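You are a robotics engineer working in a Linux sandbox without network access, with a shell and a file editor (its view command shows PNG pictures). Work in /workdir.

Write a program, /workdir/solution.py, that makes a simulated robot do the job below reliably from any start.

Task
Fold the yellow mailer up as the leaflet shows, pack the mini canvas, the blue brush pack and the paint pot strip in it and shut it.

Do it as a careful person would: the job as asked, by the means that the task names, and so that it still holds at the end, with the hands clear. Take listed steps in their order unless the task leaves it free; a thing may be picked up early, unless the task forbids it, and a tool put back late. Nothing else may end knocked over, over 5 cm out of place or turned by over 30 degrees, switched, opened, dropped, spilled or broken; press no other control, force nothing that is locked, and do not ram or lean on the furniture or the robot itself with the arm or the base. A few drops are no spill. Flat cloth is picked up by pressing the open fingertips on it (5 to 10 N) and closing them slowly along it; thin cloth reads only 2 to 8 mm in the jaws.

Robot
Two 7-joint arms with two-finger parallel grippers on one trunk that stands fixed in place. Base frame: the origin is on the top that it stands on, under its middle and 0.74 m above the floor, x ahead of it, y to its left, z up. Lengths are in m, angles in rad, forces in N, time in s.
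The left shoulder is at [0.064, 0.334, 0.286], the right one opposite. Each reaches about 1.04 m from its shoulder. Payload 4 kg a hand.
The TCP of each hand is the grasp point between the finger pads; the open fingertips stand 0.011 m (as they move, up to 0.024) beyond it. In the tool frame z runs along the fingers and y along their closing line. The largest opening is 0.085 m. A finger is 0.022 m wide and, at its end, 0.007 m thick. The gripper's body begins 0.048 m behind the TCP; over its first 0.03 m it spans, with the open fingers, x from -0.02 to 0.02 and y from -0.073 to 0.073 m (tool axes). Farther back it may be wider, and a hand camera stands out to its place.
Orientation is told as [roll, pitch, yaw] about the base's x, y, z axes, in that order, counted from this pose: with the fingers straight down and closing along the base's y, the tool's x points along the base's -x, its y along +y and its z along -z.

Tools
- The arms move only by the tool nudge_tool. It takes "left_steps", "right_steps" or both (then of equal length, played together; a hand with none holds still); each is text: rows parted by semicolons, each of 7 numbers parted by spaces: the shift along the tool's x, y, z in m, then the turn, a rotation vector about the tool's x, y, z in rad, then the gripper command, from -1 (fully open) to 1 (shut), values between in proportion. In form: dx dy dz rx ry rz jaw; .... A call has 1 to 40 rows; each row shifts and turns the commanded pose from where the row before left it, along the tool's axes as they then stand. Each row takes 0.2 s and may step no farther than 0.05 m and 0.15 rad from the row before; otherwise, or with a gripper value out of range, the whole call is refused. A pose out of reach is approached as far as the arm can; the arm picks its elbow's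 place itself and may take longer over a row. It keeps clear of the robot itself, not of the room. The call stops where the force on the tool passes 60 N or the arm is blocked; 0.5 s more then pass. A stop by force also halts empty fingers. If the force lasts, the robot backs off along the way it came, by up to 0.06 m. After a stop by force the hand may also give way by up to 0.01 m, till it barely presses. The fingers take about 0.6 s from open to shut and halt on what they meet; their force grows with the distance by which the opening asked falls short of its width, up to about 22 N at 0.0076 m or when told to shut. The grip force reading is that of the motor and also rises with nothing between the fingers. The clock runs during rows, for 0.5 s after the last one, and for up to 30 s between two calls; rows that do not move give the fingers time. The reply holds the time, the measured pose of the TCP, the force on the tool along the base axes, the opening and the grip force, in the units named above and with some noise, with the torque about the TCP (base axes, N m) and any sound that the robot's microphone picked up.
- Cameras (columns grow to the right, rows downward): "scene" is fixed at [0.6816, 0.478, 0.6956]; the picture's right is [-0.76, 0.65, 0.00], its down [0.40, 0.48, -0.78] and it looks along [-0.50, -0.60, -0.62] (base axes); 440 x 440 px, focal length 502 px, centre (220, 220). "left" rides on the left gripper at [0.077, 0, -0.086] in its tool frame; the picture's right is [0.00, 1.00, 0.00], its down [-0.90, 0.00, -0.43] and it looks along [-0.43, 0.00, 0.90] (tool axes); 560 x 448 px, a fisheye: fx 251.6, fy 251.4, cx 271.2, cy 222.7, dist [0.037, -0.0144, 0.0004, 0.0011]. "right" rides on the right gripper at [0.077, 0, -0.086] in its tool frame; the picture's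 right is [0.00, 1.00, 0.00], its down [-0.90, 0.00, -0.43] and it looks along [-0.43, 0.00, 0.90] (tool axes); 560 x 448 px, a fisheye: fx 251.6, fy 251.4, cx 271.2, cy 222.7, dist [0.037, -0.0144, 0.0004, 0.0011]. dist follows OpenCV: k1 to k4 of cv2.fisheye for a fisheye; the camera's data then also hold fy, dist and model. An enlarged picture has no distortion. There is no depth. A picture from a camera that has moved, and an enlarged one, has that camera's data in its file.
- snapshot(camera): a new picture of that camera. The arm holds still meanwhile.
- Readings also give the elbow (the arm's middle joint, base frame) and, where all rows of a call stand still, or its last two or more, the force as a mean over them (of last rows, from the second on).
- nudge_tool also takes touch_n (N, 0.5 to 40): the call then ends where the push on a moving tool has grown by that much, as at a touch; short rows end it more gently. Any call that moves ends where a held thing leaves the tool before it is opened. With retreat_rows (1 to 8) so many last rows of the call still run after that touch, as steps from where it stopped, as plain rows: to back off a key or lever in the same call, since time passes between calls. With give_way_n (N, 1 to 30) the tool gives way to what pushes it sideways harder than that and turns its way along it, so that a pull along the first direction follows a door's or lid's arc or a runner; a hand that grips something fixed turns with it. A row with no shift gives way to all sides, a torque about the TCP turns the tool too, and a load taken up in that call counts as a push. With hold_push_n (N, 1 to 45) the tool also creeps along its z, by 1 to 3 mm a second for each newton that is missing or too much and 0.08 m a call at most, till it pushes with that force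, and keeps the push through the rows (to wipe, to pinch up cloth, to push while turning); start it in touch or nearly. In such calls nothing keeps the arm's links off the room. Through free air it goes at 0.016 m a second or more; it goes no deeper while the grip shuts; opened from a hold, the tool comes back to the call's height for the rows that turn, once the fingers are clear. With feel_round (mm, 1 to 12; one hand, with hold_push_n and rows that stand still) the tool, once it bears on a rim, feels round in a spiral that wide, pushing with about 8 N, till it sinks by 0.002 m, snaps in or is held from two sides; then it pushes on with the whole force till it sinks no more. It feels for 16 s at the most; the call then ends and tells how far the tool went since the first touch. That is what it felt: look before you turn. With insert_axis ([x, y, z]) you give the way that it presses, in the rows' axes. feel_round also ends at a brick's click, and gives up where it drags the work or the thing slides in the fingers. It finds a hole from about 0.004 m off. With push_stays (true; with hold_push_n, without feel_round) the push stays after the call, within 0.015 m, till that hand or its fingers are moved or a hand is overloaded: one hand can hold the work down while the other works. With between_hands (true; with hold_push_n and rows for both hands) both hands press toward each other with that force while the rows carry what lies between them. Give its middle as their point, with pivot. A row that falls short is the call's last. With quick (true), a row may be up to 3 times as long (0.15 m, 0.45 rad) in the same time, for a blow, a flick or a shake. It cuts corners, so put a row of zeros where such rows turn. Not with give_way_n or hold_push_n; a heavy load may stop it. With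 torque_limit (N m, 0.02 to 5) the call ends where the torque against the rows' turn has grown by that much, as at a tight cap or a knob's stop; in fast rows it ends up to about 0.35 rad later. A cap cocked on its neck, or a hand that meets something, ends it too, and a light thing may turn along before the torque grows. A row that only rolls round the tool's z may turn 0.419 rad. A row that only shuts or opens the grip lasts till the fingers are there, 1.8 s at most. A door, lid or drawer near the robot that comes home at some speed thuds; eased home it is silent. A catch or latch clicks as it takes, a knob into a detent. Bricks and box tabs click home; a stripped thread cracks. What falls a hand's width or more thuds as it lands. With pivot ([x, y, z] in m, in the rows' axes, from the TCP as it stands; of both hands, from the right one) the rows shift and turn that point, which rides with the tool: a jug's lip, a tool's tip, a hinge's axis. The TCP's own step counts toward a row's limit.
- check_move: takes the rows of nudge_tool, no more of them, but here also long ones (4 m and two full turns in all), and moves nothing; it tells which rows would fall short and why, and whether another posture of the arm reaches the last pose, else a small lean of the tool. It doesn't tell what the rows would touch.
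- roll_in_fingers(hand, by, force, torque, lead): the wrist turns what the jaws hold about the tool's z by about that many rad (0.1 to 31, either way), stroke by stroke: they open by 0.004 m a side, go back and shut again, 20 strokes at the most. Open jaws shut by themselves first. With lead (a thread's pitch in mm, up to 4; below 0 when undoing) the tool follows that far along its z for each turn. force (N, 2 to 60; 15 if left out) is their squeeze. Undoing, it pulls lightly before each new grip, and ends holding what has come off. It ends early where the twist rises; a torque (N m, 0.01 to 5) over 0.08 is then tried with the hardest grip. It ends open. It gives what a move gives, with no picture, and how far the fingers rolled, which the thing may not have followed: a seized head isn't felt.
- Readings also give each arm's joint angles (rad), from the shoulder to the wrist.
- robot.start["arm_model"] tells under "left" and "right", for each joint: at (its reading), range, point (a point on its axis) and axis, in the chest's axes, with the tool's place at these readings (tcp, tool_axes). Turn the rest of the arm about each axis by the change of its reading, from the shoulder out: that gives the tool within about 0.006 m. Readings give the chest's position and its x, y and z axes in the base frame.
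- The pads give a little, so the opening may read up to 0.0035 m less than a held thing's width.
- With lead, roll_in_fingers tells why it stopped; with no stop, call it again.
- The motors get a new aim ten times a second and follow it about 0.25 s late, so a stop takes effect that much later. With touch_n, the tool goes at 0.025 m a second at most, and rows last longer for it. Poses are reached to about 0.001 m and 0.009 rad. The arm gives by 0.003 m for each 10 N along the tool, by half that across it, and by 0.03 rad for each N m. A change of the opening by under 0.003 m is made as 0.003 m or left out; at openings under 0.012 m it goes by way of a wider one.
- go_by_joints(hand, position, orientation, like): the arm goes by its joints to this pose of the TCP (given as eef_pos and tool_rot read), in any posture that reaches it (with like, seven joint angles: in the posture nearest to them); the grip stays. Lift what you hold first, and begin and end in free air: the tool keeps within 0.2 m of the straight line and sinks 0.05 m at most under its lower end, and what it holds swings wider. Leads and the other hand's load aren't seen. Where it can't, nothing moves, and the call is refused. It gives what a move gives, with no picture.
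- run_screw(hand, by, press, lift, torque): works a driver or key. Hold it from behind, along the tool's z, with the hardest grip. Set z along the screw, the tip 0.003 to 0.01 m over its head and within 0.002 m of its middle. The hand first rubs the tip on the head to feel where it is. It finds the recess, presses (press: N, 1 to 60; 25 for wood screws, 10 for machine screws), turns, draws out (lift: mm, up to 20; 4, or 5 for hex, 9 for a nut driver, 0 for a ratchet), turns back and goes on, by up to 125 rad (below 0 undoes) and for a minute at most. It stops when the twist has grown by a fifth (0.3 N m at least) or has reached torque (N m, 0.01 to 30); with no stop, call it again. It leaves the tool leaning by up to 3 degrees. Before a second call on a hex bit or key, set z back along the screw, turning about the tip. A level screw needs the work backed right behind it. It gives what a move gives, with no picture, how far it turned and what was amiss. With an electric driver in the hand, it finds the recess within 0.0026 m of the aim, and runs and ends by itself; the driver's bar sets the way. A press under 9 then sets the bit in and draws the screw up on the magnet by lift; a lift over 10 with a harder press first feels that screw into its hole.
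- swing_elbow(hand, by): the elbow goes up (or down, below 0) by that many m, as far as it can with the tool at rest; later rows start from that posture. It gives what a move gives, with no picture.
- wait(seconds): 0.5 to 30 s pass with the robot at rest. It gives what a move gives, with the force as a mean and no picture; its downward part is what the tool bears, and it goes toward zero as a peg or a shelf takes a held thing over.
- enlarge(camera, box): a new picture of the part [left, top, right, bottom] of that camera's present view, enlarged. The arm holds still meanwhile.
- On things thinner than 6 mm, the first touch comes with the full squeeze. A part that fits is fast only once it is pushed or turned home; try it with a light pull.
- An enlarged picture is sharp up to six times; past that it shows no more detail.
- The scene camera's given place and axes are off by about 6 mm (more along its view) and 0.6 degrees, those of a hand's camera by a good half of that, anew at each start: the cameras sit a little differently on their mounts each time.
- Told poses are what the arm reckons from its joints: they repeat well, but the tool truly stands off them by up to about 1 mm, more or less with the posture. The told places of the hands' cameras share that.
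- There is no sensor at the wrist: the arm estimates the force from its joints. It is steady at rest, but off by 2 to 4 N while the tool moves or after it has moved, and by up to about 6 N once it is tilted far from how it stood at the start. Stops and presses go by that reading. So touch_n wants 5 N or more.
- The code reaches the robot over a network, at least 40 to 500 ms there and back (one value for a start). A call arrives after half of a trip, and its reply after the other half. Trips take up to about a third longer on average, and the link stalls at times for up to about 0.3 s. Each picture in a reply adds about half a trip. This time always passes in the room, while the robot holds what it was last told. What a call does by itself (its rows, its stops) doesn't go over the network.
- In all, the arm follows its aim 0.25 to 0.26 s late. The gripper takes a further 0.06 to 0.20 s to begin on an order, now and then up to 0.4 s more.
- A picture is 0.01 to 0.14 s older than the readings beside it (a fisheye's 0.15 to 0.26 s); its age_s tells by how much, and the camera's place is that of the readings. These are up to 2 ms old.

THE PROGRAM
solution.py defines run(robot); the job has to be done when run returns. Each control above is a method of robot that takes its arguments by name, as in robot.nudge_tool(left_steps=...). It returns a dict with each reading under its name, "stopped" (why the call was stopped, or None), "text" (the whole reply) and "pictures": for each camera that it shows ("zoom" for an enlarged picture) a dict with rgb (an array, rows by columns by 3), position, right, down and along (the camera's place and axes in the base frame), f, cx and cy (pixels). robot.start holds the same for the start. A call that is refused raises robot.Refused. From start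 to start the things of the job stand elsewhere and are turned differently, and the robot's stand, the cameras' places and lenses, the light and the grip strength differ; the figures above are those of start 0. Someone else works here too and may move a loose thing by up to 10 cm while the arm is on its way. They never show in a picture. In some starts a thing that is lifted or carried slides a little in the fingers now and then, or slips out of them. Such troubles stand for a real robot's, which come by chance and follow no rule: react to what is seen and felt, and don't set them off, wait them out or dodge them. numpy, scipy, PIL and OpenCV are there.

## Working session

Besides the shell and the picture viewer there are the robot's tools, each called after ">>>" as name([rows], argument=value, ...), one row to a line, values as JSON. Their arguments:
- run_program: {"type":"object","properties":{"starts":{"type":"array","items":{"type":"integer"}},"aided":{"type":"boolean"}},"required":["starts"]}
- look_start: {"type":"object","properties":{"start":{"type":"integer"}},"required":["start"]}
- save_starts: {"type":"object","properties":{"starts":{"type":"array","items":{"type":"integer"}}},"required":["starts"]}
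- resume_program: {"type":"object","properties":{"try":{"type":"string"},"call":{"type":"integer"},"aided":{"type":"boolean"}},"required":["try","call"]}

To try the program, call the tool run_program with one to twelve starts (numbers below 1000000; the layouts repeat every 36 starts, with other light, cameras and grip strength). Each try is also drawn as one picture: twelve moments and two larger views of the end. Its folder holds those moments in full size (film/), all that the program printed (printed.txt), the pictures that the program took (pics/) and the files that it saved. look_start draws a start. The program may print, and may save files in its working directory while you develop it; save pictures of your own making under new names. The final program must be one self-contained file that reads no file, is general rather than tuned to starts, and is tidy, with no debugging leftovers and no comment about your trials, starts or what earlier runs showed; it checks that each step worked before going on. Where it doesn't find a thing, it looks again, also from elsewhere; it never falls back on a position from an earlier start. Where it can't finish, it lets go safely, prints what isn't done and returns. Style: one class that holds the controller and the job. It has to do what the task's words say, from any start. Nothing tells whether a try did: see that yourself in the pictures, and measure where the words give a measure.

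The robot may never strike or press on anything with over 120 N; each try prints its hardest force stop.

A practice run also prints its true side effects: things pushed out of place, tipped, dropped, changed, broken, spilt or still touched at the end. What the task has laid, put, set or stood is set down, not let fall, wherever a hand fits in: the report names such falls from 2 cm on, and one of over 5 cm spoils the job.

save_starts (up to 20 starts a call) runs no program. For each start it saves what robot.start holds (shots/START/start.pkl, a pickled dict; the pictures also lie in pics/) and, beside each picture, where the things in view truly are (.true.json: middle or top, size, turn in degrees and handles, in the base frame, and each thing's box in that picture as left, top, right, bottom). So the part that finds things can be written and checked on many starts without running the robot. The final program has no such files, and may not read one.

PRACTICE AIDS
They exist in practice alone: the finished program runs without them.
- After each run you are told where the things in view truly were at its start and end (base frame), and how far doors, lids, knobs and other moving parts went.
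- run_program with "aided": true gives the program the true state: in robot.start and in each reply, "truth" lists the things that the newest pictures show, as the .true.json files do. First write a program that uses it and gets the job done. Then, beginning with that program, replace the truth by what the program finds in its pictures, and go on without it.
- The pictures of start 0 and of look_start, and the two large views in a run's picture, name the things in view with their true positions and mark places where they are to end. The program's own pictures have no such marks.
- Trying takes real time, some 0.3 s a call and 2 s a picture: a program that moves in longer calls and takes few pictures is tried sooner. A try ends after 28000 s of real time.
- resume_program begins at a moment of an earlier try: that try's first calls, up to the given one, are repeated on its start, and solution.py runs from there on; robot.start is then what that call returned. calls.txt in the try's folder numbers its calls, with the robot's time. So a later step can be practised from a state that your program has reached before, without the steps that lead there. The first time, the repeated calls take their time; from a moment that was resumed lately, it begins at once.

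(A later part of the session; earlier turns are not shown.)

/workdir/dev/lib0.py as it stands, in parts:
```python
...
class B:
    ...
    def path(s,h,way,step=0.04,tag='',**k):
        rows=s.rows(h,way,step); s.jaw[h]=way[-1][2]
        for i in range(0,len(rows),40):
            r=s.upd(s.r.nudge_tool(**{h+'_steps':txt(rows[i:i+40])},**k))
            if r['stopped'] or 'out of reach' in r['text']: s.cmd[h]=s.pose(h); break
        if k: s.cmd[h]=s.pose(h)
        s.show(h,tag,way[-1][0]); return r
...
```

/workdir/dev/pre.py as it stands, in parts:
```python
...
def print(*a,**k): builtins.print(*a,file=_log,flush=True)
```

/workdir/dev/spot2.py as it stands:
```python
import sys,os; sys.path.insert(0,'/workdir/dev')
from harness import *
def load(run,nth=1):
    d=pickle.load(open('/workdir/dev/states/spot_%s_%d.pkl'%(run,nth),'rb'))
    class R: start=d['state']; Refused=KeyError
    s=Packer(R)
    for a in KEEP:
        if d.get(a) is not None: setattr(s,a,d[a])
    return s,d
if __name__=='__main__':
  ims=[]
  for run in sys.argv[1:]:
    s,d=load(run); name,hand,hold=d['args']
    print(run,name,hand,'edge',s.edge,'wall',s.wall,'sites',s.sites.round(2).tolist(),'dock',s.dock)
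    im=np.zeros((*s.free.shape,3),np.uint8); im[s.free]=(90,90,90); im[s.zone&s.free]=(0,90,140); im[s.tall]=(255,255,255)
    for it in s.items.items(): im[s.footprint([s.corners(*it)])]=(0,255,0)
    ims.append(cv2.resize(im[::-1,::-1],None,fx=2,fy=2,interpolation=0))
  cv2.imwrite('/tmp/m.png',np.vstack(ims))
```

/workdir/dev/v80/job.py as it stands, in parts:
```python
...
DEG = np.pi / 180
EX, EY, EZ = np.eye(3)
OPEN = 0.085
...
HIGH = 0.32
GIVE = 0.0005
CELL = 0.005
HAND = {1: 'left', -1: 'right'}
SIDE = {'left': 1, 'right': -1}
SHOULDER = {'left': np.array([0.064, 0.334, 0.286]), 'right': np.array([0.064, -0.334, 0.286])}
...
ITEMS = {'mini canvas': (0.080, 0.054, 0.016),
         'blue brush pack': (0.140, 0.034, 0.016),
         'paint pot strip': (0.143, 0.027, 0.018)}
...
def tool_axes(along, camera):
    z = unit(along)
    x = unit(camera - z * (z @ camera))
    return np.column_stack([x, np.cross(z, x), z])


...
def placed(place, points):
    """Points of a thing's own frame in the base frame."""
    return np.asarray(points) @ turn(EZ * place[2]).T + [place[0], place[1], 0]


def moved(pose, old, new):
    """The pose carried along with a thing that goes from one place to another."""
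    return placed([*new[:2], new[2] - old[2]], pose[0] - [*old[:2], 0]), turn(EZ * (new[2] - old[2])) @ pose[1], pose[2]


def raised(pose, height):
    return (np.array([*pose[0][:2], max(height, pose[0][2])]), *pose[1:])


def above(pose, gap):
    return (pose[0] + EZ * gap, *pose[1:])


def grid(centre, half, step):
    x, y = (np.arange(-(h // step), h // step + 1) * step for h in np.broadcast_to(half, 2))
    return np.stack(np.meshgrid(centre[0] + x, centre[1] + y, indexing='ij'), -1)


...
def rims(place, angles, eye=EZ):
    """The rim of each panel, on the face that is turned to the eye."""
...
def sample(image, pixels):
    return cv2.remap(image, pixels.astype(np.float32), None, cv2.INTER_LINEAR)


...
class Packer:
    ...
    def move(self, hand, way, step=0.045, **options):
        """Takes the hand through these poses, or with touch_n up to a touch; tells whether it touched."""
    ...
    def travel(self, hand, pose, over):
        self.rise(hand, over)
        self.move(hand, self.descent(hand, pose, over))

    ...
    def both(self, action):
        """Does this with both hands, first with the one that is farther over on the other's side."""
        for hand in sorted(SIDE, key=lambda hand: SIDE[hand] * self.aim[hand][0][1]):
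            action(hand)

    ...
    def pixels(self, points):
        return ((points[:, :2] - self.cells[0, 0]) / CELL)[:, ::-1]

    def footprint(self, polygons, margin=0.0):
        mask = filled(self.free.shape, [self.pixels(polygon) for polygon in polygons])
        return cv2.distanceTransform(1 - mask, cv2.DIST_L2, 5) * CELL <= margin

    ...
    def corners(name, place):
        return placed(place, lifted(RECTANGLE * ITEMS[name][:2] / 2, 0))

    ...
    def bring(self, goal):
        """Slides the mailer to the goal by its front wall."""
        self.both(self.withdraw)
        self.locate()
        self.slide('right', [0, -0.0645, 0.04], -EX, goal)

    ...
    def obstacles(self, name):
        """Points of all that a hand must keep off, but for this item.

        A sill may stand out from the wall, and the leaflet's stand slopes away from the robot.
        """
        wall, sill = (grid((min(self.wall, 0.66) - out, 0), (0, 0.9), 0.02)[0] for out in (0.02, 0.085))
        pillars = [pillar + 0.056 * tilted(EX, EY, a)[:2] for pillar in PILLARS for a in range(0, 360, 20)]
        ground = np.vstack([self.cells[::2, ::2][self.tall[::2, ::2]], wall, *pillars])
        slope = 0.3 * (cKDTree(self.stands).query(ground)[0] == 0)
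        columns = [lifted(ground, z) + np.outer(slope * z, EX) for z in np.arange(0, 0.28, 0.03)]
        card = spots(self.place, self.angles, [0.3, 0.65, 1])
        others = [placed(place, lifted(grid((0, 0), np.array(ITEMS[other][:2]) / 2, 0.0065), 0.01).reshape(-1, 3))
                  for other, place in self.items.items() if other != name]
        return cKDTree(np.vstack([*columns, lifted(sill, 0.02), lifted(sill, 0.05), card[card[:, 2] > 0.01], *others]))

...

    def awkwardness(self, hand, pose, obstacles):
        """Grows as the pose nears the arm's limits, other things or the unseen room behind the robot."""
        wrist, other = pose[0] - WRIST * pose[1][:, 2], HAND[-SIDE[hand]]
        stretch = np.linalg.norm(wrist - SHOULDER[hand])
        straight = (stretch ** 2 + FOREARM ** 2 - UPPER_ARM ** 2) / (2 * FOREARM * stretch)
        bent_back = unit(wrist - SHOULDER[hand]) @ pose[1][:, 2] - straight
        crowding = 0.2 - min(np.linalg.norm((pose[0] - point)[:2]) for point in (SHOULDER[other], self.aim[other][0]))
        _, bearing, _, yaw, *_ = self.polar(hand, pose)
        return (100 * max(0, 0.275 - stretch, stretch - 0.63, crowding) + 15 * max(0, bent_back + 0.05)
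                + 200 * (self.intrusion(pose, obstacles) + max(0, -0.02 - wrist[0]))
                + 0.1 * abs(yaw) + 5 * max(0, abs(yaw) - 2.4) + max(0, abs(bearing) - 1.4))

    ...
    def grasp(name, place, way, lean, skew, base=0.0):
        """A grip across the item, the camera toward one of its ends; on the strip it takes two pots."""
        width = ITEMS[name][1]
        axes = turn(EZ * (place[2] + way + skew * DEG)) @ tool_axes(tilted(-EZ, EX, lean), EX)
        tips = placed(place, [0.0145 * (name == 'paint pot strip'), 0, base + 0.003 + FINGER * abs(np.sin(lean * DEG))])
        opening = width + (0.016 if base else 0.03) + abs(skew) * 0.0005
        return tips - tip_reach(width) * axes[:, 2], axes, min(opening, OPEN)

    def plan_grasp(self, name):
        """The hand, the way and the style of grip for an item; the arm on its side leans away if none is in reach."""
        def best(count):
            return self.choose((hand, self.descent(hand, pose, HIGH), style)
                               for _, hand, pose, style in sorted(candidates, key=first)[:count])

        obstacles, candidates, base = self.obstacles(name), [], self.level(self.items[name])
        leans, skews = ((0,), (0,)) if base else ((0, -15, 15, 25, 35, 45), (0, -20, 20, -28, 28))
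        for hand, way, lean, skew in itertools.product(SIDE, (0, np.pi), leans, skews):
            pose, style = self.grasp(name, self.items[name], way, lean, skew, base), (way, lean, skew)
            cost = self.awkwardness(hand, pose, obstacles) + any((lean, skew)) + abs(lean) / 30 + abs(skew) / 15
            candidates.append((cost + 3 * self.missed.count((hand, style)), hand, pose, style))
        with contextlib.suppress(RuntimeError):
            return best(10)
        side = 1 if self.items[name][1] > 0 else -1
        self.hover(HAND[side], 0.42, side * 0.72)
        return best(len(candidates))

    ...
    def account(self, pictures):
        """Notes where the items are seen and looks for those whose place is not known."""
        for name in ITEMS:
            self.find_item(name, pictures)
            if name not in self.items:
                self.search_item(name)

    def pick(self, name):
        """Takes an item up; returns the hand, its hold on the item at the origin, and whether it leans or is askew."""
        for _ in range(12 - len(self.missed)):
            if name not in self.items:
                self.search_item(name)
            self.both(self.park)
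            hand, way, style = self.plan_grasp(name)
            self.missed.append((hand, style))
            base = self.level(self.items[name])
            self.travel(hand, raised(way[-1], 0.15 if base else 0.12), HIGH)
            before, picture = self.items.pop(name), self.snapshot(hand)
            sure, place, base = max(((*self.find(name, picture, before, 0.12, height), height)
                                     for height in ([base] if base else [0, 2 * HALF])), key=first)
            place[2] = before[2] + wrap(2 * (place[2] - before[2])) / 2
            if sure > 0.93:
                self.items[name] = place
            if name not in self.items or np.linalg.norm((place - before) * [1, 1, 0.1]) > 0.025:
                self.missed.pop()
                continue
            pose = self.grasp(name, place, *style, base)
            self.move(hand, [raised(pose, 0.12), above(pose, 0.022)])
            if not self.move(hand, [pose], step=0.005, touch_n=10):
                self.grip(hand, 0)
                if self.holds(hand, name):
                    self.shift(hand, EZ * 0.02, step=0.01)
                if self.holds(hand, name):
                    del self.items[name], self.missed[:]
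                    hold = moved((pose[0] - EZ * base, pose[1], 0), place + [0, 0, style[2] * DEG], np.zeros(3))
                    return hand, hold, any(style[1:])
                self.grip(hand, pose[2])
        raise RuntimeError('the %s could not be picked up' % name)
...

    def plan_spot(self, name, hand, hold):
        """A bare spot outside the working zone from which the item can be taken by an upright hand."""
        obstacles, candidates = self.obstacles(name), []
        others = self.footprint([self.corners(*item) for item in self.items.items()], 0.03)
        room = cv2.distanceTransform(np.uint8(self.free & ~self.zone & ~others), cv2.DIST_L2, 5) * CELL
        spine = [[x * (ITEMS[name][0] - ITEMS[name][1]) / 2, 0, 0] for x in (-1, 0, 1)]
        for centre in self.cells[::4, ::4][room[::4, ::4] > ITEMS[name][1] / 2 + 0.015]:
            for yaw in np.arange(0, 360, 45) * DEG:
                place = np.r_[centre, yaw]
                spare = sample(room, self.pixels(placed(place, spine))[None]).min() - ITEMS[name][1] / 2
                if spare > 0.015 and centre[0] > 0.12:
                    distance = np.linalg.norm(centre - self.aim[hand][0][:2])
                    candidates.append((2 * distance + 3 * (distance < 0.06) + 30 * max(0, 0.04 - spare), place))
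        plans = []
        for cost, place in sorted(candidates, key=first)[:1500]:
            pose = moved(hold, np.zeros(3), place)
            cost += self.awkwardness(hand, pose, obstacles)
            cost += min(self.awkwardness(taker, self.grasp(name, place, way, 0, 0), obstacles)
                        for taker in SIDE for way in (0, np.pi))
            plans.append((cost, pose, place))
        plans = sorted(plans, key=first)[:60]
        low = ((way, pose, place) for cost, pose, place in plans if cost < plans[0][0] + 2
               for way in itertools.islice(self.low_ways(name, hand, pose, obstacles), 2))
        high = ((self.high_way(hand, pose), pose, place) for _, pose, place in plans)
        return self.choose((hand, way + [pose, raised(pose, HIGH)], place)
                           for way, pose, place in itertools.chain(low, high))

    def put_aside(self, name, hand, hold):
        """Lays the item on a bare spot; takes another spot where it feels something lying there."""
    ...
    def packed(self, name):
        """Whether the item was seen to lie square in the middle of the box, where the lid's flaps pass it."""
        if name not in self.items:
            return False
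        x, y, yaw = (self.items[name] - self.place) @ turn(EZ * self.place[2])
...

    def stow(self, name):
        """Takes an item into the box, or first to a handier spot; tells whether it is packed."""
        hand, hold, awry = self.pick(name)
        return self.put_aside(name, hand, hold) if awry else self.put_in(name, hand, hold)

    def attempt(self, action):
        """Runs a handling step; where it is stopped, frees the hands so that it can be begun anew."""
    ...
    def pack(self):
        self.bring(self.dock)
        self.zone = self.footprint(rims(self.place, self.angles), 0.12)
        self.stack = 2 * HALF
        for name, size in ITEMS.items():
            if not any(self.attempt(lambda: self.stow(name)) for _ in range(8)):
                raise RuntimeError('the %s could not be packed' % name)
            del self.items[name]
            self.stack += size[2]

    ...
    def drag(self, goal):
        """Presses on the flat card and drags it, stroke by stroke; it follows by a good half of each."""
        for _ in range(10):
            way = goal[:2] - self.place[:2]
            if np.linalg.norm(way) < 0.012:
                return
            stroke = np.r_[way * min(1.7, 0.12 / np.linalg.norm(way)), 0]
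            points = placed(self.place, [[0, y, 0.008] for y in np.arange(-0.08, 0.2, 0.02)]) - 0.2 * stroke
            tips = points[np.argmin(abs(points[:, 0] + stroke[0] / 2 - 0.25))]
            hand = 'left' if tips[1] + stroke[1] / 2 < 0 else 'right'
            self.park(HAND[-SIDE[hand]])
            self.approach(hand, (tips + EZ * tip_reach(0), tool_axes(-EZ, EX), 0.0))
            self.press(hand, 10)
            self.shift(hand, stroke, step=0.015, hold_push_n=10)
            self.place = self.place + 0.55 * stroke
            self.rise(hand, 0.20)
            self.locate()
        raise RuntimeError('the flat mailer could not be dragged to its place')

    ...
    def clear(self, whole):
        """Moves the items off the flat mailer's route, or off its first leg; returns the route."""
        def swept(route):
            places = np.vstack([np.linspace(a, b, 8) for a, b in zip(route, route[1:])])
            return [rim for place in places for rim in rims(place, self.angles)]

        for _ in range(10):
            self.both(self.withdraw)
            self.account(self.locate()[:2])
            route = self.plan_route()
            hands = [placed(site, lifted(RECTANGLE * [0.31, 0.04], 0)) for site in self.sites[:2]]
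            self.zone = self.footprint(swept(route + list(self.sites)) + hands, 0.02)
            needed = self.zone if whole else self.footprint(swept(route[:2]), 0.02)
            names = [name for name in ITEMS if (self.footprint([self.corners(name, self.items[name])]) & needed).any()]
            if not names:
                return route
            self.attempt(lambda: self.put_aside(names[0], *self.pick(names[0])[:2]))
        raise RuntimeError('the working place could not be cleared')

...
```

```bash
cd /workdir; python - <<'EOF'
import re
s=open('dev/job.py').read()
def rep(a,b):
    global s
    assert s.count(a)==1,(s.count(a),a)
    s=s.replace(a,b)
rep('''CELL = 0.005
''','''CELL = 0.005
HANDY = 3.3
''')
rep('''        wall, sill = (grid((min(self.wall, 0.66) - out, 0), (0, 0.9), 0.02)[0] for out in (0.02, 0.085))
''','''        wall, sill = (grid((min(self.wall, 0.66) - out, 0), (half, 0.9), 0.02).reshape(-1, 2)
                      for out, half in ((0.02, 0), (0.065, 0.02)))
''')
rep('''    def awkwardness(self, hand, pose, obstacles):
        """Grows as the pose nears the arm's limits, other things or the unseen room behind the robot."""
''','''    def awkwardness(self, hand, pose, obstacles, later=False):
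        """Grows as the pose nears the arm's limits, other things or the unseen room behind the robot.

        For a pose that is taken later, it does not count where the other hand is now.
        """
''')
rep('''        crowding = 0.2 - min(np.linalg.norm((pose[0] - point)[:2]) for point in (SHOULDER[other], self.aim[other][0]))
''','''        neighbours = [SHOULDER[other]] if later else [SHOULDER[other], self.aim[other][0]]
        crowding = 0.2 - min(np.linalg.norm((pose[0] - point)[:2]) for point in neighbours)
''')
rep('''    def plan_grasp(self, name):''','''    def plan_grasp(self, name, shunned):''')
rep('''            candidates.append((cost + 3 * self.missed.count((hand, style)), hand, pose, style))
''','''            candidates.append((cost + 3 * (self.missed.count((hand, style)) + (hand in shunned)), hand, pose, style))
''')
rep('''    def pick(self, name):''','''    def pick(self, name, shunned=()):''')
rep('''self.plan_grasp(name)''','''self.plan_grasp(name, shunned)''')
a=s.index('    def plan_spot(self'); b=s.index('        low = ((way, pose, place)')
s=s[:a]+'''    def rank_spots(self, name, hand, hold, banned, takers):
        """Places for an item from which one of the takers can pick it upright, best first, as (cost, pose, place)."""
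        obstacles, candidates, plans = self.obstacles(name), [], []
        others = self.footprint([self.corners(*item) for item in self.items.items()], 0.03)
        room = cv2.distanceTransform(np.uint8(self.free & ~banned & ~others), cv2.DIST_L2, 5) * CELL
        near = np.any([np.linalg.norm(self.cells - SHOULDER[taker][:2], axis=2) < 0.62 for taker in takers], 0)
        usable = near & (room > ITEMS[name][1] / 2 + 0.015) & (self.cells[..., 0] > 0.12)
        spine = [[x * (ITEMS[name][0] - ITEMS[name][1]) / 2, 0, 0] for x in (-1, 0, 1)]
        for centre, yaw in itertools.product(self.cells[::4, ::4][usable[::4, ::4]], np.arange(0, 360, 45) * DEG):
            place, distance = np.r_[centre, yaw], np.linalg.norm(centre - self.aim[hand][0][:2])
            spare = sample(room, self.pixels(placed(place, spine))[None]).min() - ITEMS[name][1] / 2
            if spare > 0.015:
                candidates.append((2 * distance + 3 * (distance < 0.06) + 30 * max(0, 0.04 - spare), place))
        for cost, place in sorted(candidates, key=first)[:1500]:
            pose = moved(hold, np.zeros(3), place)
            cost += self.awkwardness(hand, pose, obstacles)
            cost += min(self.awkwardness(taker, self.grasp(name, place, way, 0, 0), obstacles, later=True)
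                        for taker in takers for way in (0, np.pi))
            plans.append((cost, pose, place))
        return sorted(plans, key=first)[:60]

    def cramped(self, name, hand):
        """Whether this hand has no handy spot for the item outside the working zone."""
        plans = self.rank_spots(name, hand, self.grasp(name, np.zeros(3), 0, 0, 0), self.zone, SIDE)
        return all(cost > HANDY for cost, _, _ in plans)

    def plan_spot(self, name, hand, hold):
        """A spot outside the working zone or, if only the other hand has a handy one, a spot for passing it on."""
        obstacles, other = self.obstacles(name), HAND[-SIDE[hand]]
        plans = self.rank_spots(name, hand, hold, self.zone, SIDE)
        if not self.stack and all(cost > HANDY for cost, _, _ in plans) and not self.cramped(name, other):
            card = np.uint8(self.footprint(rims(self.place, self.angles), 0.005))
            outline = cv2.morphologyEx(card, cv2.MORPH_GRADIENT, np.ones((3, 3))) > 0
            plans = self.rank_spots(name, hand, hold, outline, [other])
'''+s[b:]
rep('''    def stow(self, name):
        """Takes an item into the box, or first to a handier spot; tells whether it is packed."""
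''','''    def stow(self, name, again):
        """Takes an item into the box, or first to a handier spot; tells whether it is packed."""
        if again:
            self.bring(self.dock)
''')
rep('''self.attempt(lambda: self.stow(name)) for _ in range(8))''','''self.attempt(lambda: self.stow(name, k > 0)) for k in range(8))''')
rep('''            self.attempt(lambda: self.put_aside(names[0], *self.pick(names[0])[:2]))
''','''            shunned = [hand for hand in SIDE if self.cramped(names[0], hand)]
            self.attempt(lambda: self.put_aside(names[0], *self.pick(names[0], shunned)[:2]))
''')
rep('''        for _ in range(10):
            self.both(self.withdraw)
            self.account(''','''        for _ in range(12):
            self.both(self.withdraw)
            self.account(''')
open('dev/job.py','w').write(s)
EOF
cat > dev/spot3.py <<'EOF'
import sys,os; sys.path.insert(0,'/workdir/dev')
from spot2 import *
for run in sys.argv[1:]:
    s,d=load(run); name0,hand0,hold=d['args']
    s.reaches=lambda *a: True
    here=s.aim[hand0][0]
    for h in SIDE: s.aim[h]=(np.array([0.38,s.place[1]+SIDE[h]*0.3,0.32]),tool_axes(-EZ,EX),OPEN)
    for name in ('mini canvas','paint pot strip'):
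        t=time.time()
        r={h:s.rank_spots(name,h,s.grasp(name,np.zeros(3),0,0,0),s.zone,SIDE)[0] for h in SIDE}
        print(run,name,{h:(round(v[0],1),v[2].round(2).tolist()) for h,v in r.items()},round(time.time()-t,1))
    s.aim['left']=(np.array([0.35,0.52,0.32]),tool_axes(-EZ,EX),OPEN)
    for name,pl,style in ((name0,np.r_[here[:2],0.5],(0,0,0)),('paint pot strip',np.array([0.05,-0.22,3.0]),(0,45,20)),('paint pot strip',np.array([0.05,-0.22,3.0]),(0,25,0))):
        s.items.pop(name,None)
        pose=s.grasp(name,pl,*style); s.aim['right']=above(pose,0.02)
        hold=moved((pose[0],pose[1],0),pl+[0,0,style[2]*DEG],np.zeros(3))
        t=time.time(); _,way,place=s.plan_spot(name,'right',hold)
        print('   ',name,style,'->',place.round(2),'n',len(way),'top',max(w[0][2] for w in way[:-1]).round(2),round(time.time()-t,1))
EOF
python dev/spot3.py 081_start364 081_start365 081_start413 081_start410
```

```text
081_start364 mini canvas {'left': (np.float64(0.2), [0.4, 0.34, 0.0]), 'right': (np.float64(7.7), [0.52, -0.4, 3.14])} 3.6
081_start364 paint pot strip {'left': (np.float64(0.3), [0.3, 0.48, 0.79]), 'right': (np.float64(10.5), [0.4, 0.3, 3.14])} 2.9
    mini canvas (0, 0, 0) -> [ 0.4  -0.18  0.  ] n 7 top 0.07 6.1
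    paint pot strip (0, 45, 20) -> [0.46 0.32 1.57] n 40 top 0.07 1.7
    paint pot strip (0, 25, 0) -> [ 0.26 -0.24  4.71] n 43 top 0.07 5.1
081_start365 mini canvas {'left': (np.float64(0.5), [0.3, 0.68, 0.79]), 'right': (np.float64(7.8), [0.52, -0.4, 3.14])} 3.0
081_start365 paint pot strip {'left': (np.float64(0.5), [0.3, 0.7, 0.79]), 'right': (np.float64(29.4), [0.18, -0.4, 0.0])} 3.0
    mini canvas (0, 0, 0) -> [ 0.3  -0.14  0.79] n 7 top 0.07 4.2
    paint pot strip (0, 45, 20) -> [ 0.28 -0.2   5.5 ] n 44 top 0.07 3.5
    paint pot strip (0, 25, 0) -> [ 0.26 -0.2   2.36] n 11 top 0.07 3.1
081_start413 mini canvas {'left': (np.float64(0.2), [0.32, 0.44, 0.0]), 'right': (np.float64(7.3), [0.54, -0.5, 3.14])} 2.0
081_start413 paint pot strip {'left': (np.float64(0.4), [0.34, 0.46, 1.57]), 'right': (np.float64(4.5), [0.52, -0.48, 3.93])} 1.6
    mini canvas (0, 0, 0) -> [ 0.32 -0.2   1.57] n 17 top 0.07 2.8
    paint pot strip (0, 45, 20) -> [ 0.18 -0.02  2.36] n 17 top 0.07 2.5
    paint pot strip (0, 25, 0) -> [ 0.18 -0.02  2.36] n 10 top 0.07 4.0
081_start410 mini canvas {'left': (np.float64(0.8), [0.2, 0.58, 0.79]), 'right': (np.float64(1.2), [0.48, -0.5, 5.5])} 3.2
081_start410 paint pot strip {'left': (np.float64(0.8), [0.18, 0.58, 0.79]), 'right': (np.float64(1.3), [0.5, -0.46, 3.93])} 1.4
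    mini canvas (0, 0, 0) -> [ 0.48 -0.5   5.5 ] n 14 top 0.07 1.0
    paint pot strip (0, 45, 20) -> [ 0.2  -0.08  2.36] n 51 top 0.07 2.3
    paint pot strip (0, 25, 0) -> [0.28 0.26 0.  ] n 47 top 0.07 0.7
```

```bash
cd /workdir; python - <<'EOF'
s=open('dev/job.py').read()
def rep(a,b):
    global s
    assert s.count(a)==1,(s.count(a),a)
    s=s.replace(a,b)
rep('''            self.travel(hand, raised(way[-1], 0.15 if base else 0.12), HIGH)
''','''            self.travel(hand, raised(way[-1], HIGH), HIGH)
            if self.move(hand, [raised(way[-1], 0.15 if base else 0.12)], touch_n=20):
                continue
''')
rep('''            self.move(hand, [raised(pose, 0.12), above(pose, 0.022)])
            if not self.move(hand, [pose], step=0.005, touch_n=10):
''','''            touched = self.move(hand, [raised(pose, 0.12), above(pose, 0.022)], touch_n=20)
            if not touched and not self.move(hand, [pose], step=0.005, touch_n=10):
''')
open('dev/job.py','w').write(s)
EOF
awk 'length>120' dev/job.py; grep -n "def move" -A24 dev/job.py | head -5; python - <<'EOF'
import sys; sys.path.insert(0,'/workdir/dev')
import job
EOF
sed -n '/def pick/,/could not be picked/p' dev/job.py
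```

```text
96:def moved(pose, old, new):
97-    """The pose carried along with a thing that goes from one place to another."""
98-    return placed([*new[:2], new[2] - old[2]], pose[0] - [*old[:2], 0]), turn(EZ * (new[2] - old[2])) @ pose[1], pose[2]
99-
100-
    def pick(self, name, shunned=()):
        """Takes an item up; returns the hand, its hold on the item at the origin, and whether it leans or is askew."""
        for _ in range(12 - len(self.missed)):
            if name not in self.items:
                self.search_item(name)
            self.both(self.park)
            hand, way, style = self.plan_grasp(name, shunned)
            self.missed.append((hand, style))
            base = self.level(self.items[name])
            self.travel(hand, raised(way[-1], HIGH), HIGH)
            if self.move(hand, [raised(way[-1], 0.15 if base else 0.12)], touch_n=20):
                continue
            before, picture = self.items.pop(name), self.snapshot(hand)
            sure, place, base = max(((*self.find(name, picture, before, 0.12, height), height)
                                     for height in ([base] if base else [0, 2 * HALF])), key=first)
            place[2] = before[2] + wrap(2 * (place[2] - before[2])) / 2
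            if sure > 0.93:
                self.items[name] = place
            if name not in self.items or np.linalg.norm((place - before) * [1, 1, 0.1]) > 0.025:
                self.missed.pop()
                continue
            pose = self.grasp(name, place, *style, base)
            touched = self.move(hand, [raised(pose, 0.12), above(pose, 0.022)], touch_n=20)
            if not touched and not self.move(hand, [pose], step=0.005, touch_n=10):
                self.grip(hand, 0)
                if self.holds(hand, name):
                    self.shift(hand, EZ * 0.02, step=0.01)
                if self.holds(hand, name):
                    del self.items[name], self.missed[:]
                    hold = moved((pose[0] - EZ * base, pose[1], 0), place + [0, 0, style[2] * DEG], np.zeros(3))
                    return hand, hold, any(style[1:])
                self.grip(hand, pose[2])
        raise RuntimeError('the %s could not be picked up' % name)
```

```bash
cd /workdir; mkdir -p dev/v82; cp dev/job.py dev/v82/job.py; cp dev/wrapper.py solution.py
```

```text
(no output)
```

>>> run_program(starts=[364,365,413,402,417,429,436,437,446,372,378,380], aided=true)

```text
start 364: the program ran to its end; ended at 1263 s after 606 calls; force stops 0; side effects: none; picture: runs/082_start364/film.png
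truly, at the start (base frame, m): yellow mailer middle [0.157, 0.109, 0.002], turned -95.0 degrees; mini canvas middle [0.431, -0.129, 0.008], turned -9.0 degrees; yellow mailer inside top [0.161, 0.109, 0.003], turned -95.0 degrees; blue brush pack middle [0.211, 0.65, 0.008], turned -137.0 degrees; paint pot strip middle [0.07, -0.23, 0.009], turned 178.0 degrees; leaflet middle [0.499, 0.615, 0.133], turned -93.0 degrees; yellow mailer right lid wing middle [0.348, -0.028, 0.002], turned to 0.0 degrees (shut 90.0, open 0.0); yellow mailer lid middle [0.357, 0.092, 0.002], turned to -0.0 degrees (shut 90.0, open 0.0); yellow mailer tuck flap middle [0.453, 0.084, 0.002], turned to -0.0 degrees (shut 90.0, open 0.0); yellow mailer back wall middle [0.258, 0.1, 0.002], turned to -0.0 degrees (shut 90.0, open 0.0); yellow mailer right back ear middle [0.246, -0.028, 0.002], turned to 0.0 degrees (shut 90.0, open 0.0); yellow mailer left lid wing middle [0.368, 0.212, 0.002], turned to 0.0 degrees (shut 90.0, open 0.0); yellow mailer left back ear middle [0.267, 0.229, 0.002], turned to 0.0 degrees (shut 90.0, open 0.0); yellow mailer right outer wall middle [0.145, -0.032, 0.002], turned to -0.0 degrees (shut 90.0, open 0.0); yellow mailer right wall top middle [0.142, -0.072, 0.002], turned to 0.0 degrees (shut 90.0, open 0.0); yellow mailer right inner wall middle [0.138, -0.112, 0.002], turned to 0.0 degrees (shut 90.0, open 0.0)
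truly, at the end (base frame, m): yellow mailer right wall top middle [0.298, -0.139, 0.077], turned to 87.4 degrees (shut 90.0, open 0.0); yellow mailer left wall top middle [0.295, -0.34, 0.077], turned to 88.6 degrees (shut 90.0, open 0.0); leaflet middle [0.463, -0.77, 0.133], turned -90.0 degrees; yellow mailer right outer wall middle [0.298, -0.136, 0.039], turned to 89.7 degrees (shut 90.0, open 0.0); yellow mailer left outer wall middle [0.294, -0.343, 0.039], turned to 89.6 degrees (shut 90.0, open 0.0); yellow mailer right inner wall middle [0.298, -0.143, 0.04], turned to 92.0 degrees (shut 90.0, open 0.0); yellow mailer right lid wing middle [0.297, -0.152, 0.046], turned to 99.2 degrees (shut 90.0, open 0.0); yellow mailer left lid wing middle [0.294, -0.328, 0.046], turned to 95.9 degrees (shut 90.0, open 0.0); yellow mailer left inner wall middle [0.295, -0.336, 0.04], turned to 90.9 degrees (shut 90.0, open 0.0); yellow mailer lid middle [0.296, -0.239, 0.074], turned to 91.2 degrees (shut 90.0, open 0.0); yellow mailer front wall middle [0.361, -0.24, 0.039], turned to 89.4 degrees (shut 90.0, open 0.0); canvas ledge middle [0.144, -0.685, 0.011], turned -180.0 degrees; yellow mailer back wall middle [0.233, -0.238, 0.039], turned to 90.9 degrees (shut 90.0, open 0.0); easel head rail middle [0.144, -0.76, 0.007], turned 0.0 degrees
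truly, parts that move: yellow mailer right lid wing turns from 90 (shut) to 0 (open) degrees: 0 at the start, 0 to 171.2 on the way, 99.2 at the end; yellow mailer lid turns from 90 (shut) to 0 (open) degrees: -0 at the start, -54.7 to 91.2 on the way, 91.2 at the end; yellow mailer tuck flap turns from 90 (shut) to 0 (open) degrees: -0 at the start, -0.1 to 111.6 on the way, 88.5 at the end; yellow mailer back wall turns from 90 (shut) to 0 (open) degrees: -0 at the start, -0.1 to 90.9 on the way, 90.9 at the end; yellow mailer right back ear turns from 90 (shut) to 0 (open) degrees: 0 at the start, 0 to 165.3 on the way, 89.6 at the end; yellow mailer left lid wing turns from 90 (shut) to 0 (open) degrees: 0 at the start, 0 to 168.7 on the way, 95.9 at the end; yellow mailer left back ear turns from 90 (shut) to 0 (open) degrees: 0 at the start, 0 to 163.6 on the way, 89.6 at the end; yellow mailer right outer wall turns from 90 (shut) to 0 (open) degrees: -0 at the start, -0 to 90.5 on the way, 89.7 at the end

start 365: the program ran to its end; ended at 1450 s after 758 calls; force stops 0; side effects: none; picture: runs/082_start365/film.png
truly, at the start (base frame, m): yellow mailer middle [0.192, 0.169, 0.002], turned -92.0 degrees; mini canvas middle [0.23, -0.153, 0.008], turned -129.0 degrees; yellow mailer inside top [0.196, 0.169, 0.003], turned -92.0 degrees; blue brush pack middle [0.221, 0.527, 0.008], turned 21.0 degrees; paint pot strip middle [0.042, -0.153, 0.009], turned -147.0 degrees; leaflet middle [0.473, 0.593, 0.133], turned -101.0 degrees; yellow mailer right lid wing middle [0.389, 0.041, 0.002], turned to 0.0 degrees (shut 90.0, open 0.0); yellow mailer right back ear middle [0.287, 0.036, 0.002], turned to 0.0 degrees (shut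 90.0, open 0.0); yellow mailer lid middle [0.393, 0.161, 0.002], turned to -0.0 degrees (shut 90.0, open 0.0); yellow mailer back wall middle [0.293, 0.165, 0.002], turned to -0.0 degrees (shut 90.0, open 0.0); yellow mailer tuck flap middle [0.489, 0.158, 0.002], turned to -0.0 degrees (shut 90.0, open 0.0); yellow mailer right outer wall middle [0.187, 0.028, 0.002], turned to -0.0 degrees (shut 90.0, open 0.0); yellow mailer right wall top middle [0.185, -0.013, 0.002], turned to 0.0 degrees (shut 90.0, open 0.0); yellow mailer right inner wall middle [0.184, -0.053, 0.002], turned to 0.0 degrees (shut 90.0, open 0.0); yellow mailer left lid wing middle [0.398, 0.282, 0.002], turned to 0.0 degrees (shut 90.0, open 0.0); yellow mailer right front ear middle [0.087, 0.044, 0.002], turned to -0.0 degrees (shut 90.0, open 0.0)
truly, at the end (base frame, m): yellow mailer right wall top middle [0.3, -0.142, 0.077], turned to 87.9 degrees (shut 90.0, open 0.0); yellow mailer left wall top middle [0.298, -0.342, 0.077], turned to 87.1 degrees (shut 90.0, open 0.0); leaflet middle [0.463, -0.77, 0.133], turned -90.0 degrees; yellow mailer right outer wall middle [0.3, -0.138, 0.039], turned to 89.6 degrees (shut 90.0, open 0.0); yellow mailer left outer wall middle [0.298, -0.345, 0.039], turned to 89.6 degrees (shut 90.0, open 0.0); yellow mailer right lid wing middle [0.299, -0.153, 0.046], turned to 96.2 degrees (shut 90.0, open 0.0); yellow mailer right inner wall middle [0.3, -0.145, 0.04], turned to 91.6 degrees (shut 90.0, open 0.0); yellow mailer left inner wall middle [0.298, -0.338, 0.04], turned to 92.4 degrees (shut 90.0, open 0.0); yellow mailer left lid wing middle [0.297, -0.33, 0.046], turned to 98.1 degrees (shut 90.0, open 0.0); yellow mailer lid middle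 [0.299, -0.242, 0.074], turned to 91.2 degrees (shut 90.0, open 0.0); yellow mailer front wall middle [0.363, -0.242, 0.039], turned to 89.4 degrees (shut 90.0, open 0.0); canvas ledge middle [0.144, -0.685, 0.011], turned -180.0 degrees; yellow mailer back wall middle [0.235, -0.241, 0.039], turned to 90.9 degrees (shut 90.0, open 0.0); easel head rail middle [0.144, -0.76, 0.007], turned 0.0 degrees
truly, parts that move: yellow mailer right lid wing turns from 90 (shut) to 0 (open) degrees: 0 at the start, 0 to 171.9 on the way, 96.2 at the end; yellow mailer right back ear turns from 90 (shut) to 0 (open) degrees: 0 at the start, 0 to 164.4 on the way, 89.6 at the end; yellow mailer lid turns from 90 (shut) to 0 (open) degrees: -0 at the start, -54.2 to 91.2 on the way, 91.2 at the end; yellow mailer back wall turns from 90 (shut) to 0 (open) degrees: -0 at the start, -0 to 90.9 on the way, 90.9 at the end; yellow mailer tuck flap turns from 90 (shut) to 0 (open) degrees: -0 at the start, -0.3 to 111.5 on the way, 88.5 at the end; yellow mailer right outer wall turns from 90 (shut) to 0 (open) degrees: -0 at the start, -0 to 90.5 on the way, 89.6 at the end; yellow mailer right wall top turns from 90 (shut) to 0 (open) degrees: 0 at the start, 0 to 89.8 on the way, 87.9 at the end; yellow mailer right inner wall turns from 90 (shut) to 0 (open) degrees: 0 at the start, 0 to 126.6 on the way, 91.6 at the end

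start 413: the program ran to its end; ended at 1617 s after 688 calls; force stops 0; side effects: none; picture: runs/082_start413/film.png
truly, at the start (base frame, m): yellow mailer middle [0.233, 0.075, 0.002], turned -102.0 degrees; mini canvas middle [0.311, -0.285, 0.008], turned -124.0 degrees; yellow mailer inside top [0.237, 0.075, 0.003], turned -102.0 degrees; blue brush pack middle [0.171, 0.428, 0.008], turned -88.0 degrees; paint pot strip middle [0.04, -0.167, 0.009], turned -41.0 degrees; leaflet middle [0.5, 0.453, 0.133], turned -92.0 degrees; yellow mailer right lid wing middle [0.406, -0.083, 0.002], turned to 0.0 degrees (shut 90.0, open 0.0); yellow mailer lid middle [0.43, 0.035, 0.002], turned to -0.0 degrees (shut 90.0, open 0.0); yellow mailer tuck flap middle [0.525, 0.016, 0.002], turned to -0.0 degrees (shut 90.0, open 0.0); yellow mailer left lid wing middle [0.455, 0.153, 0.002], turned to 0.0 degrees (shut 90.0, open 0.0); yellow mailer left inner wall middle [0.277, 0.293, 0.002], turned to 0.0 degrees (shut 90.0, open 0.0); yellow mailer right back ear middle [0.305, -0.071, 0.002], turned to 0.0 degrees (shut 90.0, open 0.0); yellow mailer left back ear middle [0.357, 0.182, 0.002], turned to 0.0 degrees (shut 90.0, open 0.0); yellow mailer left wall top middle [0.269, 0.254, 0.002], turned to 0.0 degrees (shut 90.0, open 0.0); yellow mailer back wall middle [0.333, 0.055, 0.002], turned to -0.0 degrees (shut 90.0, open 0.0); yellow mailer left outer wall middle [0.261, 0.214, 0.002], turned to -0.0 degrees (shut 90.0, open 0.0)
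truly, at the end (base frame, m): yellow mailer right wall top middle [0.293, -0.141, 0.077], turned to 88.6 degrees (shut 90.0, open 0.0); yellow mailer left wall top middle [0.296, -0.342, 0.077], turned to 89.1 degrees (shut 90.0, open 0.0); yellow mailer right outer wall middle [0.293, -0.138, 0.039], turned to 89.6 degrees (shut 90.0, open 0.0); yellow mailer left outer wall middle [0.296, -0.345, 0.039], turned to 89.6 degrees (shut 90.0, open 0.0); yellow mailer right inner wall middle [0.293, -0.145, 0.04], turned to 90.9 degrees (shut 90.0, open 0.0); yellow mailer left inner wall middle [0.296, -0.338, 0.04], turned to 90.3 degrees (shut 90.0, open 0.0); yellow mailer right lid wing middle [0.292, -0.154, 0.046], turned to 98.9 degrees (shut 90.0, open 0.0); yellow mailer left lid wing middle [0.295, -0.329, 0.046], turned to 98.9 degrees (shut 90.0, open 0.0); yellow mailer lid middle [0.294, -0.241, 0.074], turned to 91.2 degrees (shut 90.0, open 0.0); yellow mailer front wall middle [0.359, -0.241, 0.039], turned to 89.4 degrees (shut 90.0, open 0.0); leaflet middle [0.463, -0.87, 0.133], turned -90.0 degrees; yellow mailer back wall middle [0.231, -0.242, 0.039], turned to 90.9 degrees (shut 90.0, open 0.0)
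truly, parts that move: yellow mailer right lid wing turns from 90 (shut) to 0 (open) degrees: 0 at the start, 0 to 170.7 on the way, 98.9 at the end; yellow mailer lid turns from 90 (shut) to 0 (open) degrees: -0 at the start, -54.6 to 91.2 on the way, 91.2 at the end; yellow mailer tuck flap turns from 90 (shut) to 0 (open) degrees: -0 at the start, -0.9 to 112.9 on the way, 88.4 at the end; yellow mailer left lid wing turns from 90 (shut) to 0 (open) degrees: 0 at the start, 0 to 170.7 on the way, 98.9 at the end; yellow mailer left inner wall turns from 90 (shut) to 0 (open) degrees: 0 at the start, -0.1 to 125.4 on the way, 90.3 at the end; yellow mailer right back ear turns from 90 (shut) to 0 (open) degrees: 0 at the start, 0 to 162.9 on the way, 90.2 at the end; yellow mailer left back ear turns from 90 (shut) to 0 (open) degrees: 0 at the start, 0 to 164.1 on the way, 89.6 at the end; yellow mailer left wall top turns from 90 (shut) to 0 (open) degrees: 0 at the start, -0.1 to 91 on the way, 89.1 at the end

start 402: the program ran to its end; ended at 1200 s after 571 calls; force stops 0; side effects: none; picture: runs/082_start402/film.png
truly, at the start (base frame, m): yellow mailer middle [0.18, 0.148, 0.002], turned -115.0 degrees; mini canvas middle [0.085, -0.186, 0.008], turned -38.0 degrees; yellow mailer inside top [0.183, 0.147, 0.003], turned -115.0 degrees; blue brush pack middle [0.095, 0.701, 0.008], turned -152.0 degrees; paint pot strip middle [0.21, -0.188, 0.009], turned 110.0 degrees; leaflet middle [0.395, 0.644, 0.133], turned -103.0 degrees; yellow mailer lid middle [0.362, 0.064, 0.002], turned to -0.0 degrees (shut 90.0, open 0.0); yellow mailer tuck flap middle [0.45, 0.023, 0.002], turned to -0.0 degrees (shut 90.0, open 0.0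); yellow mailer right lid wing middle [0.312, -0.046, 0.002], turned to 0.0 degrees (shut 90.0, open 0.0); yellow mailer back wall middle [0.272, 0.105, 0.002], turned to -0.0 degrees (shut 90.0, open 0.0); yellow mailer left lid wing middle [0.413, 0.173, 0.002], turned to 0.0 degrees (shut 90.0, open 0.0); yellow mailer right back ear middle [0.216, -0.011, 0.002], turned to 0.0 degrees (shut 90.0, open 0.0); yellow mailer left back ear middle [0.325, 0.223, 0.002], turned to 0.0 degrees (shut 90.0, open 0.0); yellow mailer right outer wall middle [0.12, 0.02, 0.002], turned to -0.0 degrees (shut 90.0, open 0.0); yellow mailer right wall top middle [0.103, -0.017, 0.002], turned to 0.0 degrees (shut 90.0, open 0.0); yellow mailer left outer wall middle [0.239, 0.276, 0.002], turned to -0.0 degrees (shut 90.0, open 0.0)
truly, at the end (base frame, m): leaflet middle [0.414, -0.719, 0.133], turned -90.0 degrees; yellow mailer right wall top middle [0.297, -0.14, 0.077], turned to 87.2 degrees (shut 90.0, open 0.0); yellow mailer left wall top middle [0.303, -0.34, 0.077], turned to 88.8 degrees (shut 90.0, open 0.0); yellow mailer right outer wall middle [0.297, -0.136, 0.039], turned to 89.7 degrees (shut 90.0, open 0.0); yellow mailer left outer wall middle [0.303, -0.343, 0.039], turned to 89.6 degrees (shut 90.0, open 0.0); yellow mailer right inner wall middle [0.297, -0.143, 0.04], turned to 92.3 degrees (shut 90.0, open 0.0); yellow mailer right lid wing middle [0.296, -0.152, 0.046], turned to 98.1 degrees (shut 90.0, open 0.0); yellow mailer left lid wing middle [0.301, -0.328, 0.046], turned to 97.5 degrees (shut 90.0, open 0.0); yellow mailer left inner wall middle [0.303, -0.336, 0.04], turned to 90.7 degrees (shut 90.0, open 0.0); yellow mailer lid middle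 [0.3, -0.24, 0.074], turned to 91.1 degrees (shut 90.0, open 0.0); yellow mailer front wall middle [0.364, -0.238, 0.039], turned to 89.3 degrees (shut 90.0, open 0.0); yellow mailer tuck flap middle [0.361, -0.238, 0.038], turned to 88.5 degrees (shut 90.0, open 0.0); canvas ledge middle [0.094, -0.635, 0.011], turned 180.0 degrees; yellow mailer back wall middle [0.237, -0.241, 0.039], turned to 91.0 degrees (shut 90.0, open 0.0)
truly, parts that move: yellow mailer lid turns from 90 (shut) to 0 (open) degrees: -0 at the start, -53.9 to 91.1 on the way, 91.1 at the end; yellow mailer tuck flap turns from 90 (shut) to 0 (open) degrees: -0 at the start, -0 to 111.5 on the way, 88.5 at the end; yellow mailer right lid wing turns from 90 (shut) to 0 (open) degrees: 0 at the start, 0 to 169.8 on the way, 98.1 at the end; yellow mailer back wall turns from 90 (shut) to 0 (open) degrees: -0 at the start, -0.3 to 91 on the way, 91 at the end; yellow mailer left lid wing turns from 90 (shut) to 0 (open) degrees: 0 at the start, 0 to 169.4 on the way, 97.5 at the end; yellow mailer right back ear turns from 90 (shut) to 0 (open) degrees: 0 at the start, 0 to 161.8 on the way, 90 at the end; yellow mailer left back ear turns from 90 (shut) to 0 (open) degrees: 0 at the start, 0 to 163 on the way, 89.6 at the end; yellow mailer right outer wall turns from 90 (shut) to 0 (open) degrees: -0 at the start, -0 to 90.5 on the way, 89.7 at the end

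start 417: the program ran to its end; ended at 1121 s after 565 calls; force stops 0; side effects: none; picture: runs/082_start417/film.png
truly, at the start (base frame, m): yellow mailer middle [0.143, 0.145, 0.002], turned -83.0 degrees; mini canvas middle [0.242, -0.201, 0.008], turned -85.0 degrees; yellow mailer inside top [0.147, 0.145, 0.003], turned -83.0 degrees; blue brush pack middle [0.037, 0.636, 0.008], turned 31.0 degrees; paint pot strip middle [0.027, -0.145, 0.009], turned 134.0 degrees; leaflet middle [0.411, 0.619, 0.133], turned -100.0 degrees; yellow mailer right lid wing middle [0.358, 0.049, 0.002], turned to 0.0 degrees (shut 90.0, open 0.0); yellow mailer right back ear middle [0.258, 0.029, 0.002], turned to 0.0 degrees (shut 90.0, open 0.0); yellow mailer lid middle [0.343, 0.169, 0.002], turned to -0.0 degrees (shut 90.0, open 0.0); yellow mailer tuck flap middle [0.439, 0.18, 0.002], turned to -0.0 degrees (shut 90.0, open 0.0); yellow mailer back wall middle [0.244, 0.157, 0.002], turned to -0.0 degrees (shut 90.0, open 0.0); yellow mailer right outer wall middle [0.16, 0.005, 0.002], turned to -0.0 degrees (shut 90.0, open 0.0); yellow mailer right wall top middle [0.165, -0.036, 0.002], turned to 0.0 degrees (shut 90.0, open 0.0); yellow mailer right inner wall middle [0.17, -0.076, 0.002], turned to 0.0 degrees (shut 90.0, open 0.0); yellow mailer left lid wing middle [0.329, 0.288, 0.002], turned to 0.0 degrees (shut 90.0, open 0.0); yellow mailer left back ear middle [0.228, 0.285, 0.002], turned to 0.0 degrees (shut 90.0, open 0.0)
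truly, at the end (base frame, m): yellow mailer middle [0.297, -0.24, 0.002], turned 90.0 degrees; leaflet middle [0.413, -0.72, 0.133], turned -90.0 degrees; yellow mailer right wall top middle [0.296, -0.14, 0.077], turned to 88.3 degrees (shut 90.0, open 0.0); yellow mailer left wall top middle [0.298, -0.34, 0.077], turned to 88.8 degrees (shut 90.0, open 0.0); yellow mailer right outer wall middle [0.296, -0.137, 0.039], turned to 89.6 degrees (shut 90.0, open 0.0); yellow mailer left outer wall middle [0.298, -0.344, 0.039], turned to 89.6 degrees (shut 90.0, open 0.0); yellow mailer right lid wing middle [0.295, -0.151, 0.046], turned to 96.3 degrees (shut 90.0, open 0.0); yellow mailer right inner wall middle [0.296, -0.144, 0.04], turned to 91.2 degrees (shut 90.0, open 0.0); yellow mailer left lid wing middle [0.297, -0.329, 0.046], turned to 96.9 degrees (shut 90.0, open 0.0); yellow mailer left inner wall middle [0.298, -0.337, 0.04], turned to 90.7 degrees (shut 90.0, open 0.0); yellow mailer lid middle [0.297, -0.24, 0.074], turned to 91.2 degrees (shut 90.0, open 0.0); yellow mailer front wall middle [0.361, -0.24, 0.039], turned to 89.4 degrees (shut 90.0, open 0.0); canvas ledge middle [0.094, -0.635, 0.011], turned 180.0 degrees; yellow mailer back wall middle [0.234, -0.241, 0.039], turned to 90.9 degrees (shut 90.0, open 0.0)
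truly, parts that move: yellow mailer right lid wing turns from 90 (shut) to 0 (open) degrees: 0 at the start, 0 to 167.8 on the way, 96.3 at the end; yellow mailer right back ear turns from 90 (shut) to 0 (open) degrees: 0 at the start, 0 to 163.6 on the way, 89.6 at the end; yellow mailer lid turns from 90 (shut) to 0 (open) degrees: -0 at the start, -53.5 to 91.2 on the way, 91.2 at the end; yellow mailer tuck flap turns from 90 (shut) to 0 (open) degrees: -0 at the start, -0.3 to 111.4 on the way, 88.5 at the end; yellow mailer back wall turns from 90 (shut) to 0 (open) degrees: -0 at the start, -0.3 to 91 on the way, 90.9 at the end; yellow mailer right outer wall turns from 90 (shut) to 0 (open) degrees: -0 at the start, -0 to 90.4 on the way, 89.6 at the end; yellow mailer right wall top turns from 90 (shut) to 0 (open) degrees: 0 at the start, 0 to 88.8 on the way, 88.3 at the end; yellow mailer right inner wall turns from 90 (shut) to 0 (open) degrees: 0 at the start, 0 to 123.9 on the way, 91.2 at the end

start 429: the program ran to its end; ended at 1283 s after 558 calls; force stops 0; side effects: none; picture: runs/082_start429/film.png
truly, at the start (base frame, m): yellow mailer middle [0.163, -0.169, 0.002], turned -88.0 degrees; mini canvas middle [0.348, -0.404, 0.008], turned 148.0 degrees; yellow mailer inside top [0.167, -0.169, 0.003], turned -88.0 degrees; blue brush pack middle [0.215, 0.231, 0.008], turned 123.0 degrees; paint pot strip middle [0.07, -0.551, 0.009], turned -44.0 degrees; yellow mailer left lid wing middle [0.361, -0.043, 0.002], turned to 0.0 degrees (shut 90.0, open 0.0); yellow mailer left back ear middle [0.259, -0.037, 0.002], turned to 0.0 degrees (shut 90.0, open 0.0); yellow mailer lid middle [0.365, -0.163, 0.002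], turned to -0.0 degrees (shut 90.0, open 0.0); yellow mailer tuck flap middle [0.461, -0.16, 0.002], turned to -0.0 degrees (shut 90.0, open 0.0); yellow mailer back wall middle [0.265, -0.166, 0.002], turned to -0.0 degrees (shut 90.0, open 0.0); leaflet middle [0.435, 0.295, 0.133], turned -86.0 degrees; yellow mailer left outer wall middle [0.159, -0.029, 0.002], turned to -0.0 degrees (shut 90.0, open 0.0); yellow mailer left wall top middle [0.157, 0.012, 0.002], turned to 0.0 degrees (shut 90.0, open 0.0); yellow mailer left inner wall middle [0.156, 0.053, 0.002], turned to 0.0 degrees (shut 90.0, open 0.0); yellow mailer right lid wing middle [0.369, -0.283, 0.002], turned to 0.0 degrees (shut 90.0, open 0.0); yellow mailer right inner wall middle [0.171, -0.391, 0.002], turned to 0.0 degrees (shut 90.0, open 0.0)
truly, at the end (base frame, m): yellow mailer middle [0.302, -0.243, 0.002], turned 90.0 degrees; yellow mailer left wall top middle [0.302, -0.343, 0.077], turned to 88.9 degrees (shut 90.0, open 0.0); yellow mailer right wall top middle [0.303, -0.143, 0.077], turned to 90.4 degrees (shut 90.0, open 0.0); leaflet middle [0.437, 0.296, 0.133], turned -85.0 degrees; yellow mailer left outer wall middle [0.302, -0.347, 0.039], turned to 89.6 degrees (shut 90.0, open 0.0); yellow mailer right outer wall middle [0.303, -0.139, 0.039], turned to 89.7 degrees (shut 90.0, open 0.0); yellow mailer left inner wall middle [0.302, -0.339, 0.04], turned to 90.5 degrees (shut 90.0, open 0.0); yellow mailer left lid wing middle [0.301, -0.331, 0.046], turned to 98.5 degrees (shut 90.0, open 0.0); yellow mailer right inner wall middle [0.303, -0.147, 0.04], turned to 89.1 degrees (shut 90.0, open 0.0); yellow mailer right lid wing middle [0.301, -0.155, 0.046],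 turned to 98.8 degrees (shut 90.0, open 0.0); yellow mailer lid middle [0.302, -0.243, 0.074], turned to 91.2 degrees (shut 90.0, open 0.0); yellow mailer front wall middle [0.367, -0.243, 0.039], turned to 89.4 degrees (shut 90.0, open 0.0); yellow mailer back wall middle [0.239, -0.243, 0.039], turned to 90.9 degrees (shut 90.0, open 0.0)
truly, parts that move: yellow mailer left lid wing turns from 90 (shut) to 0 (open) degrees: 0 at the start, 0 to 170.1 on the way, 98.5 at the end; yellow mailer left back ear turns from 90 (shut) to 0 (open) degrees: 0 at the start, 0 to 165.4 on the way, 89.6 at the end; yellow mailer lid turns from 90 (shut) to 0 (open) degrees: -0 at the start, -54.8 to 91.2 on the way, 91.2 at the end; yellow mailer tuck flap turns from 90 (shut) to 0 (open) degrees: -0 at the start, -0 to 111.4 on the way, 88.4 at the end; yellow mailer back wall turns from 90 (shut) to 0 (open) degrees: -0 at the start, -0.1 to 91 on the way, 90.9 at the end; yellow mailer left outer wall turns from 90 (shut) to 0 (open) degrees: -0 at the start, -0 to 90.4 on the way, 89.6 at the end; yellow mailer left wall top turns from 90 (shut) to 0 (open) degrees: 0 at the start, 0 to 90.9 on the way, 88.9 at the end; yellow mailer left inner wall turns from 90 (shut) to 0 (open) degrees: 0 at the start, 0 to 122.9 on the way, 90.5 at the end

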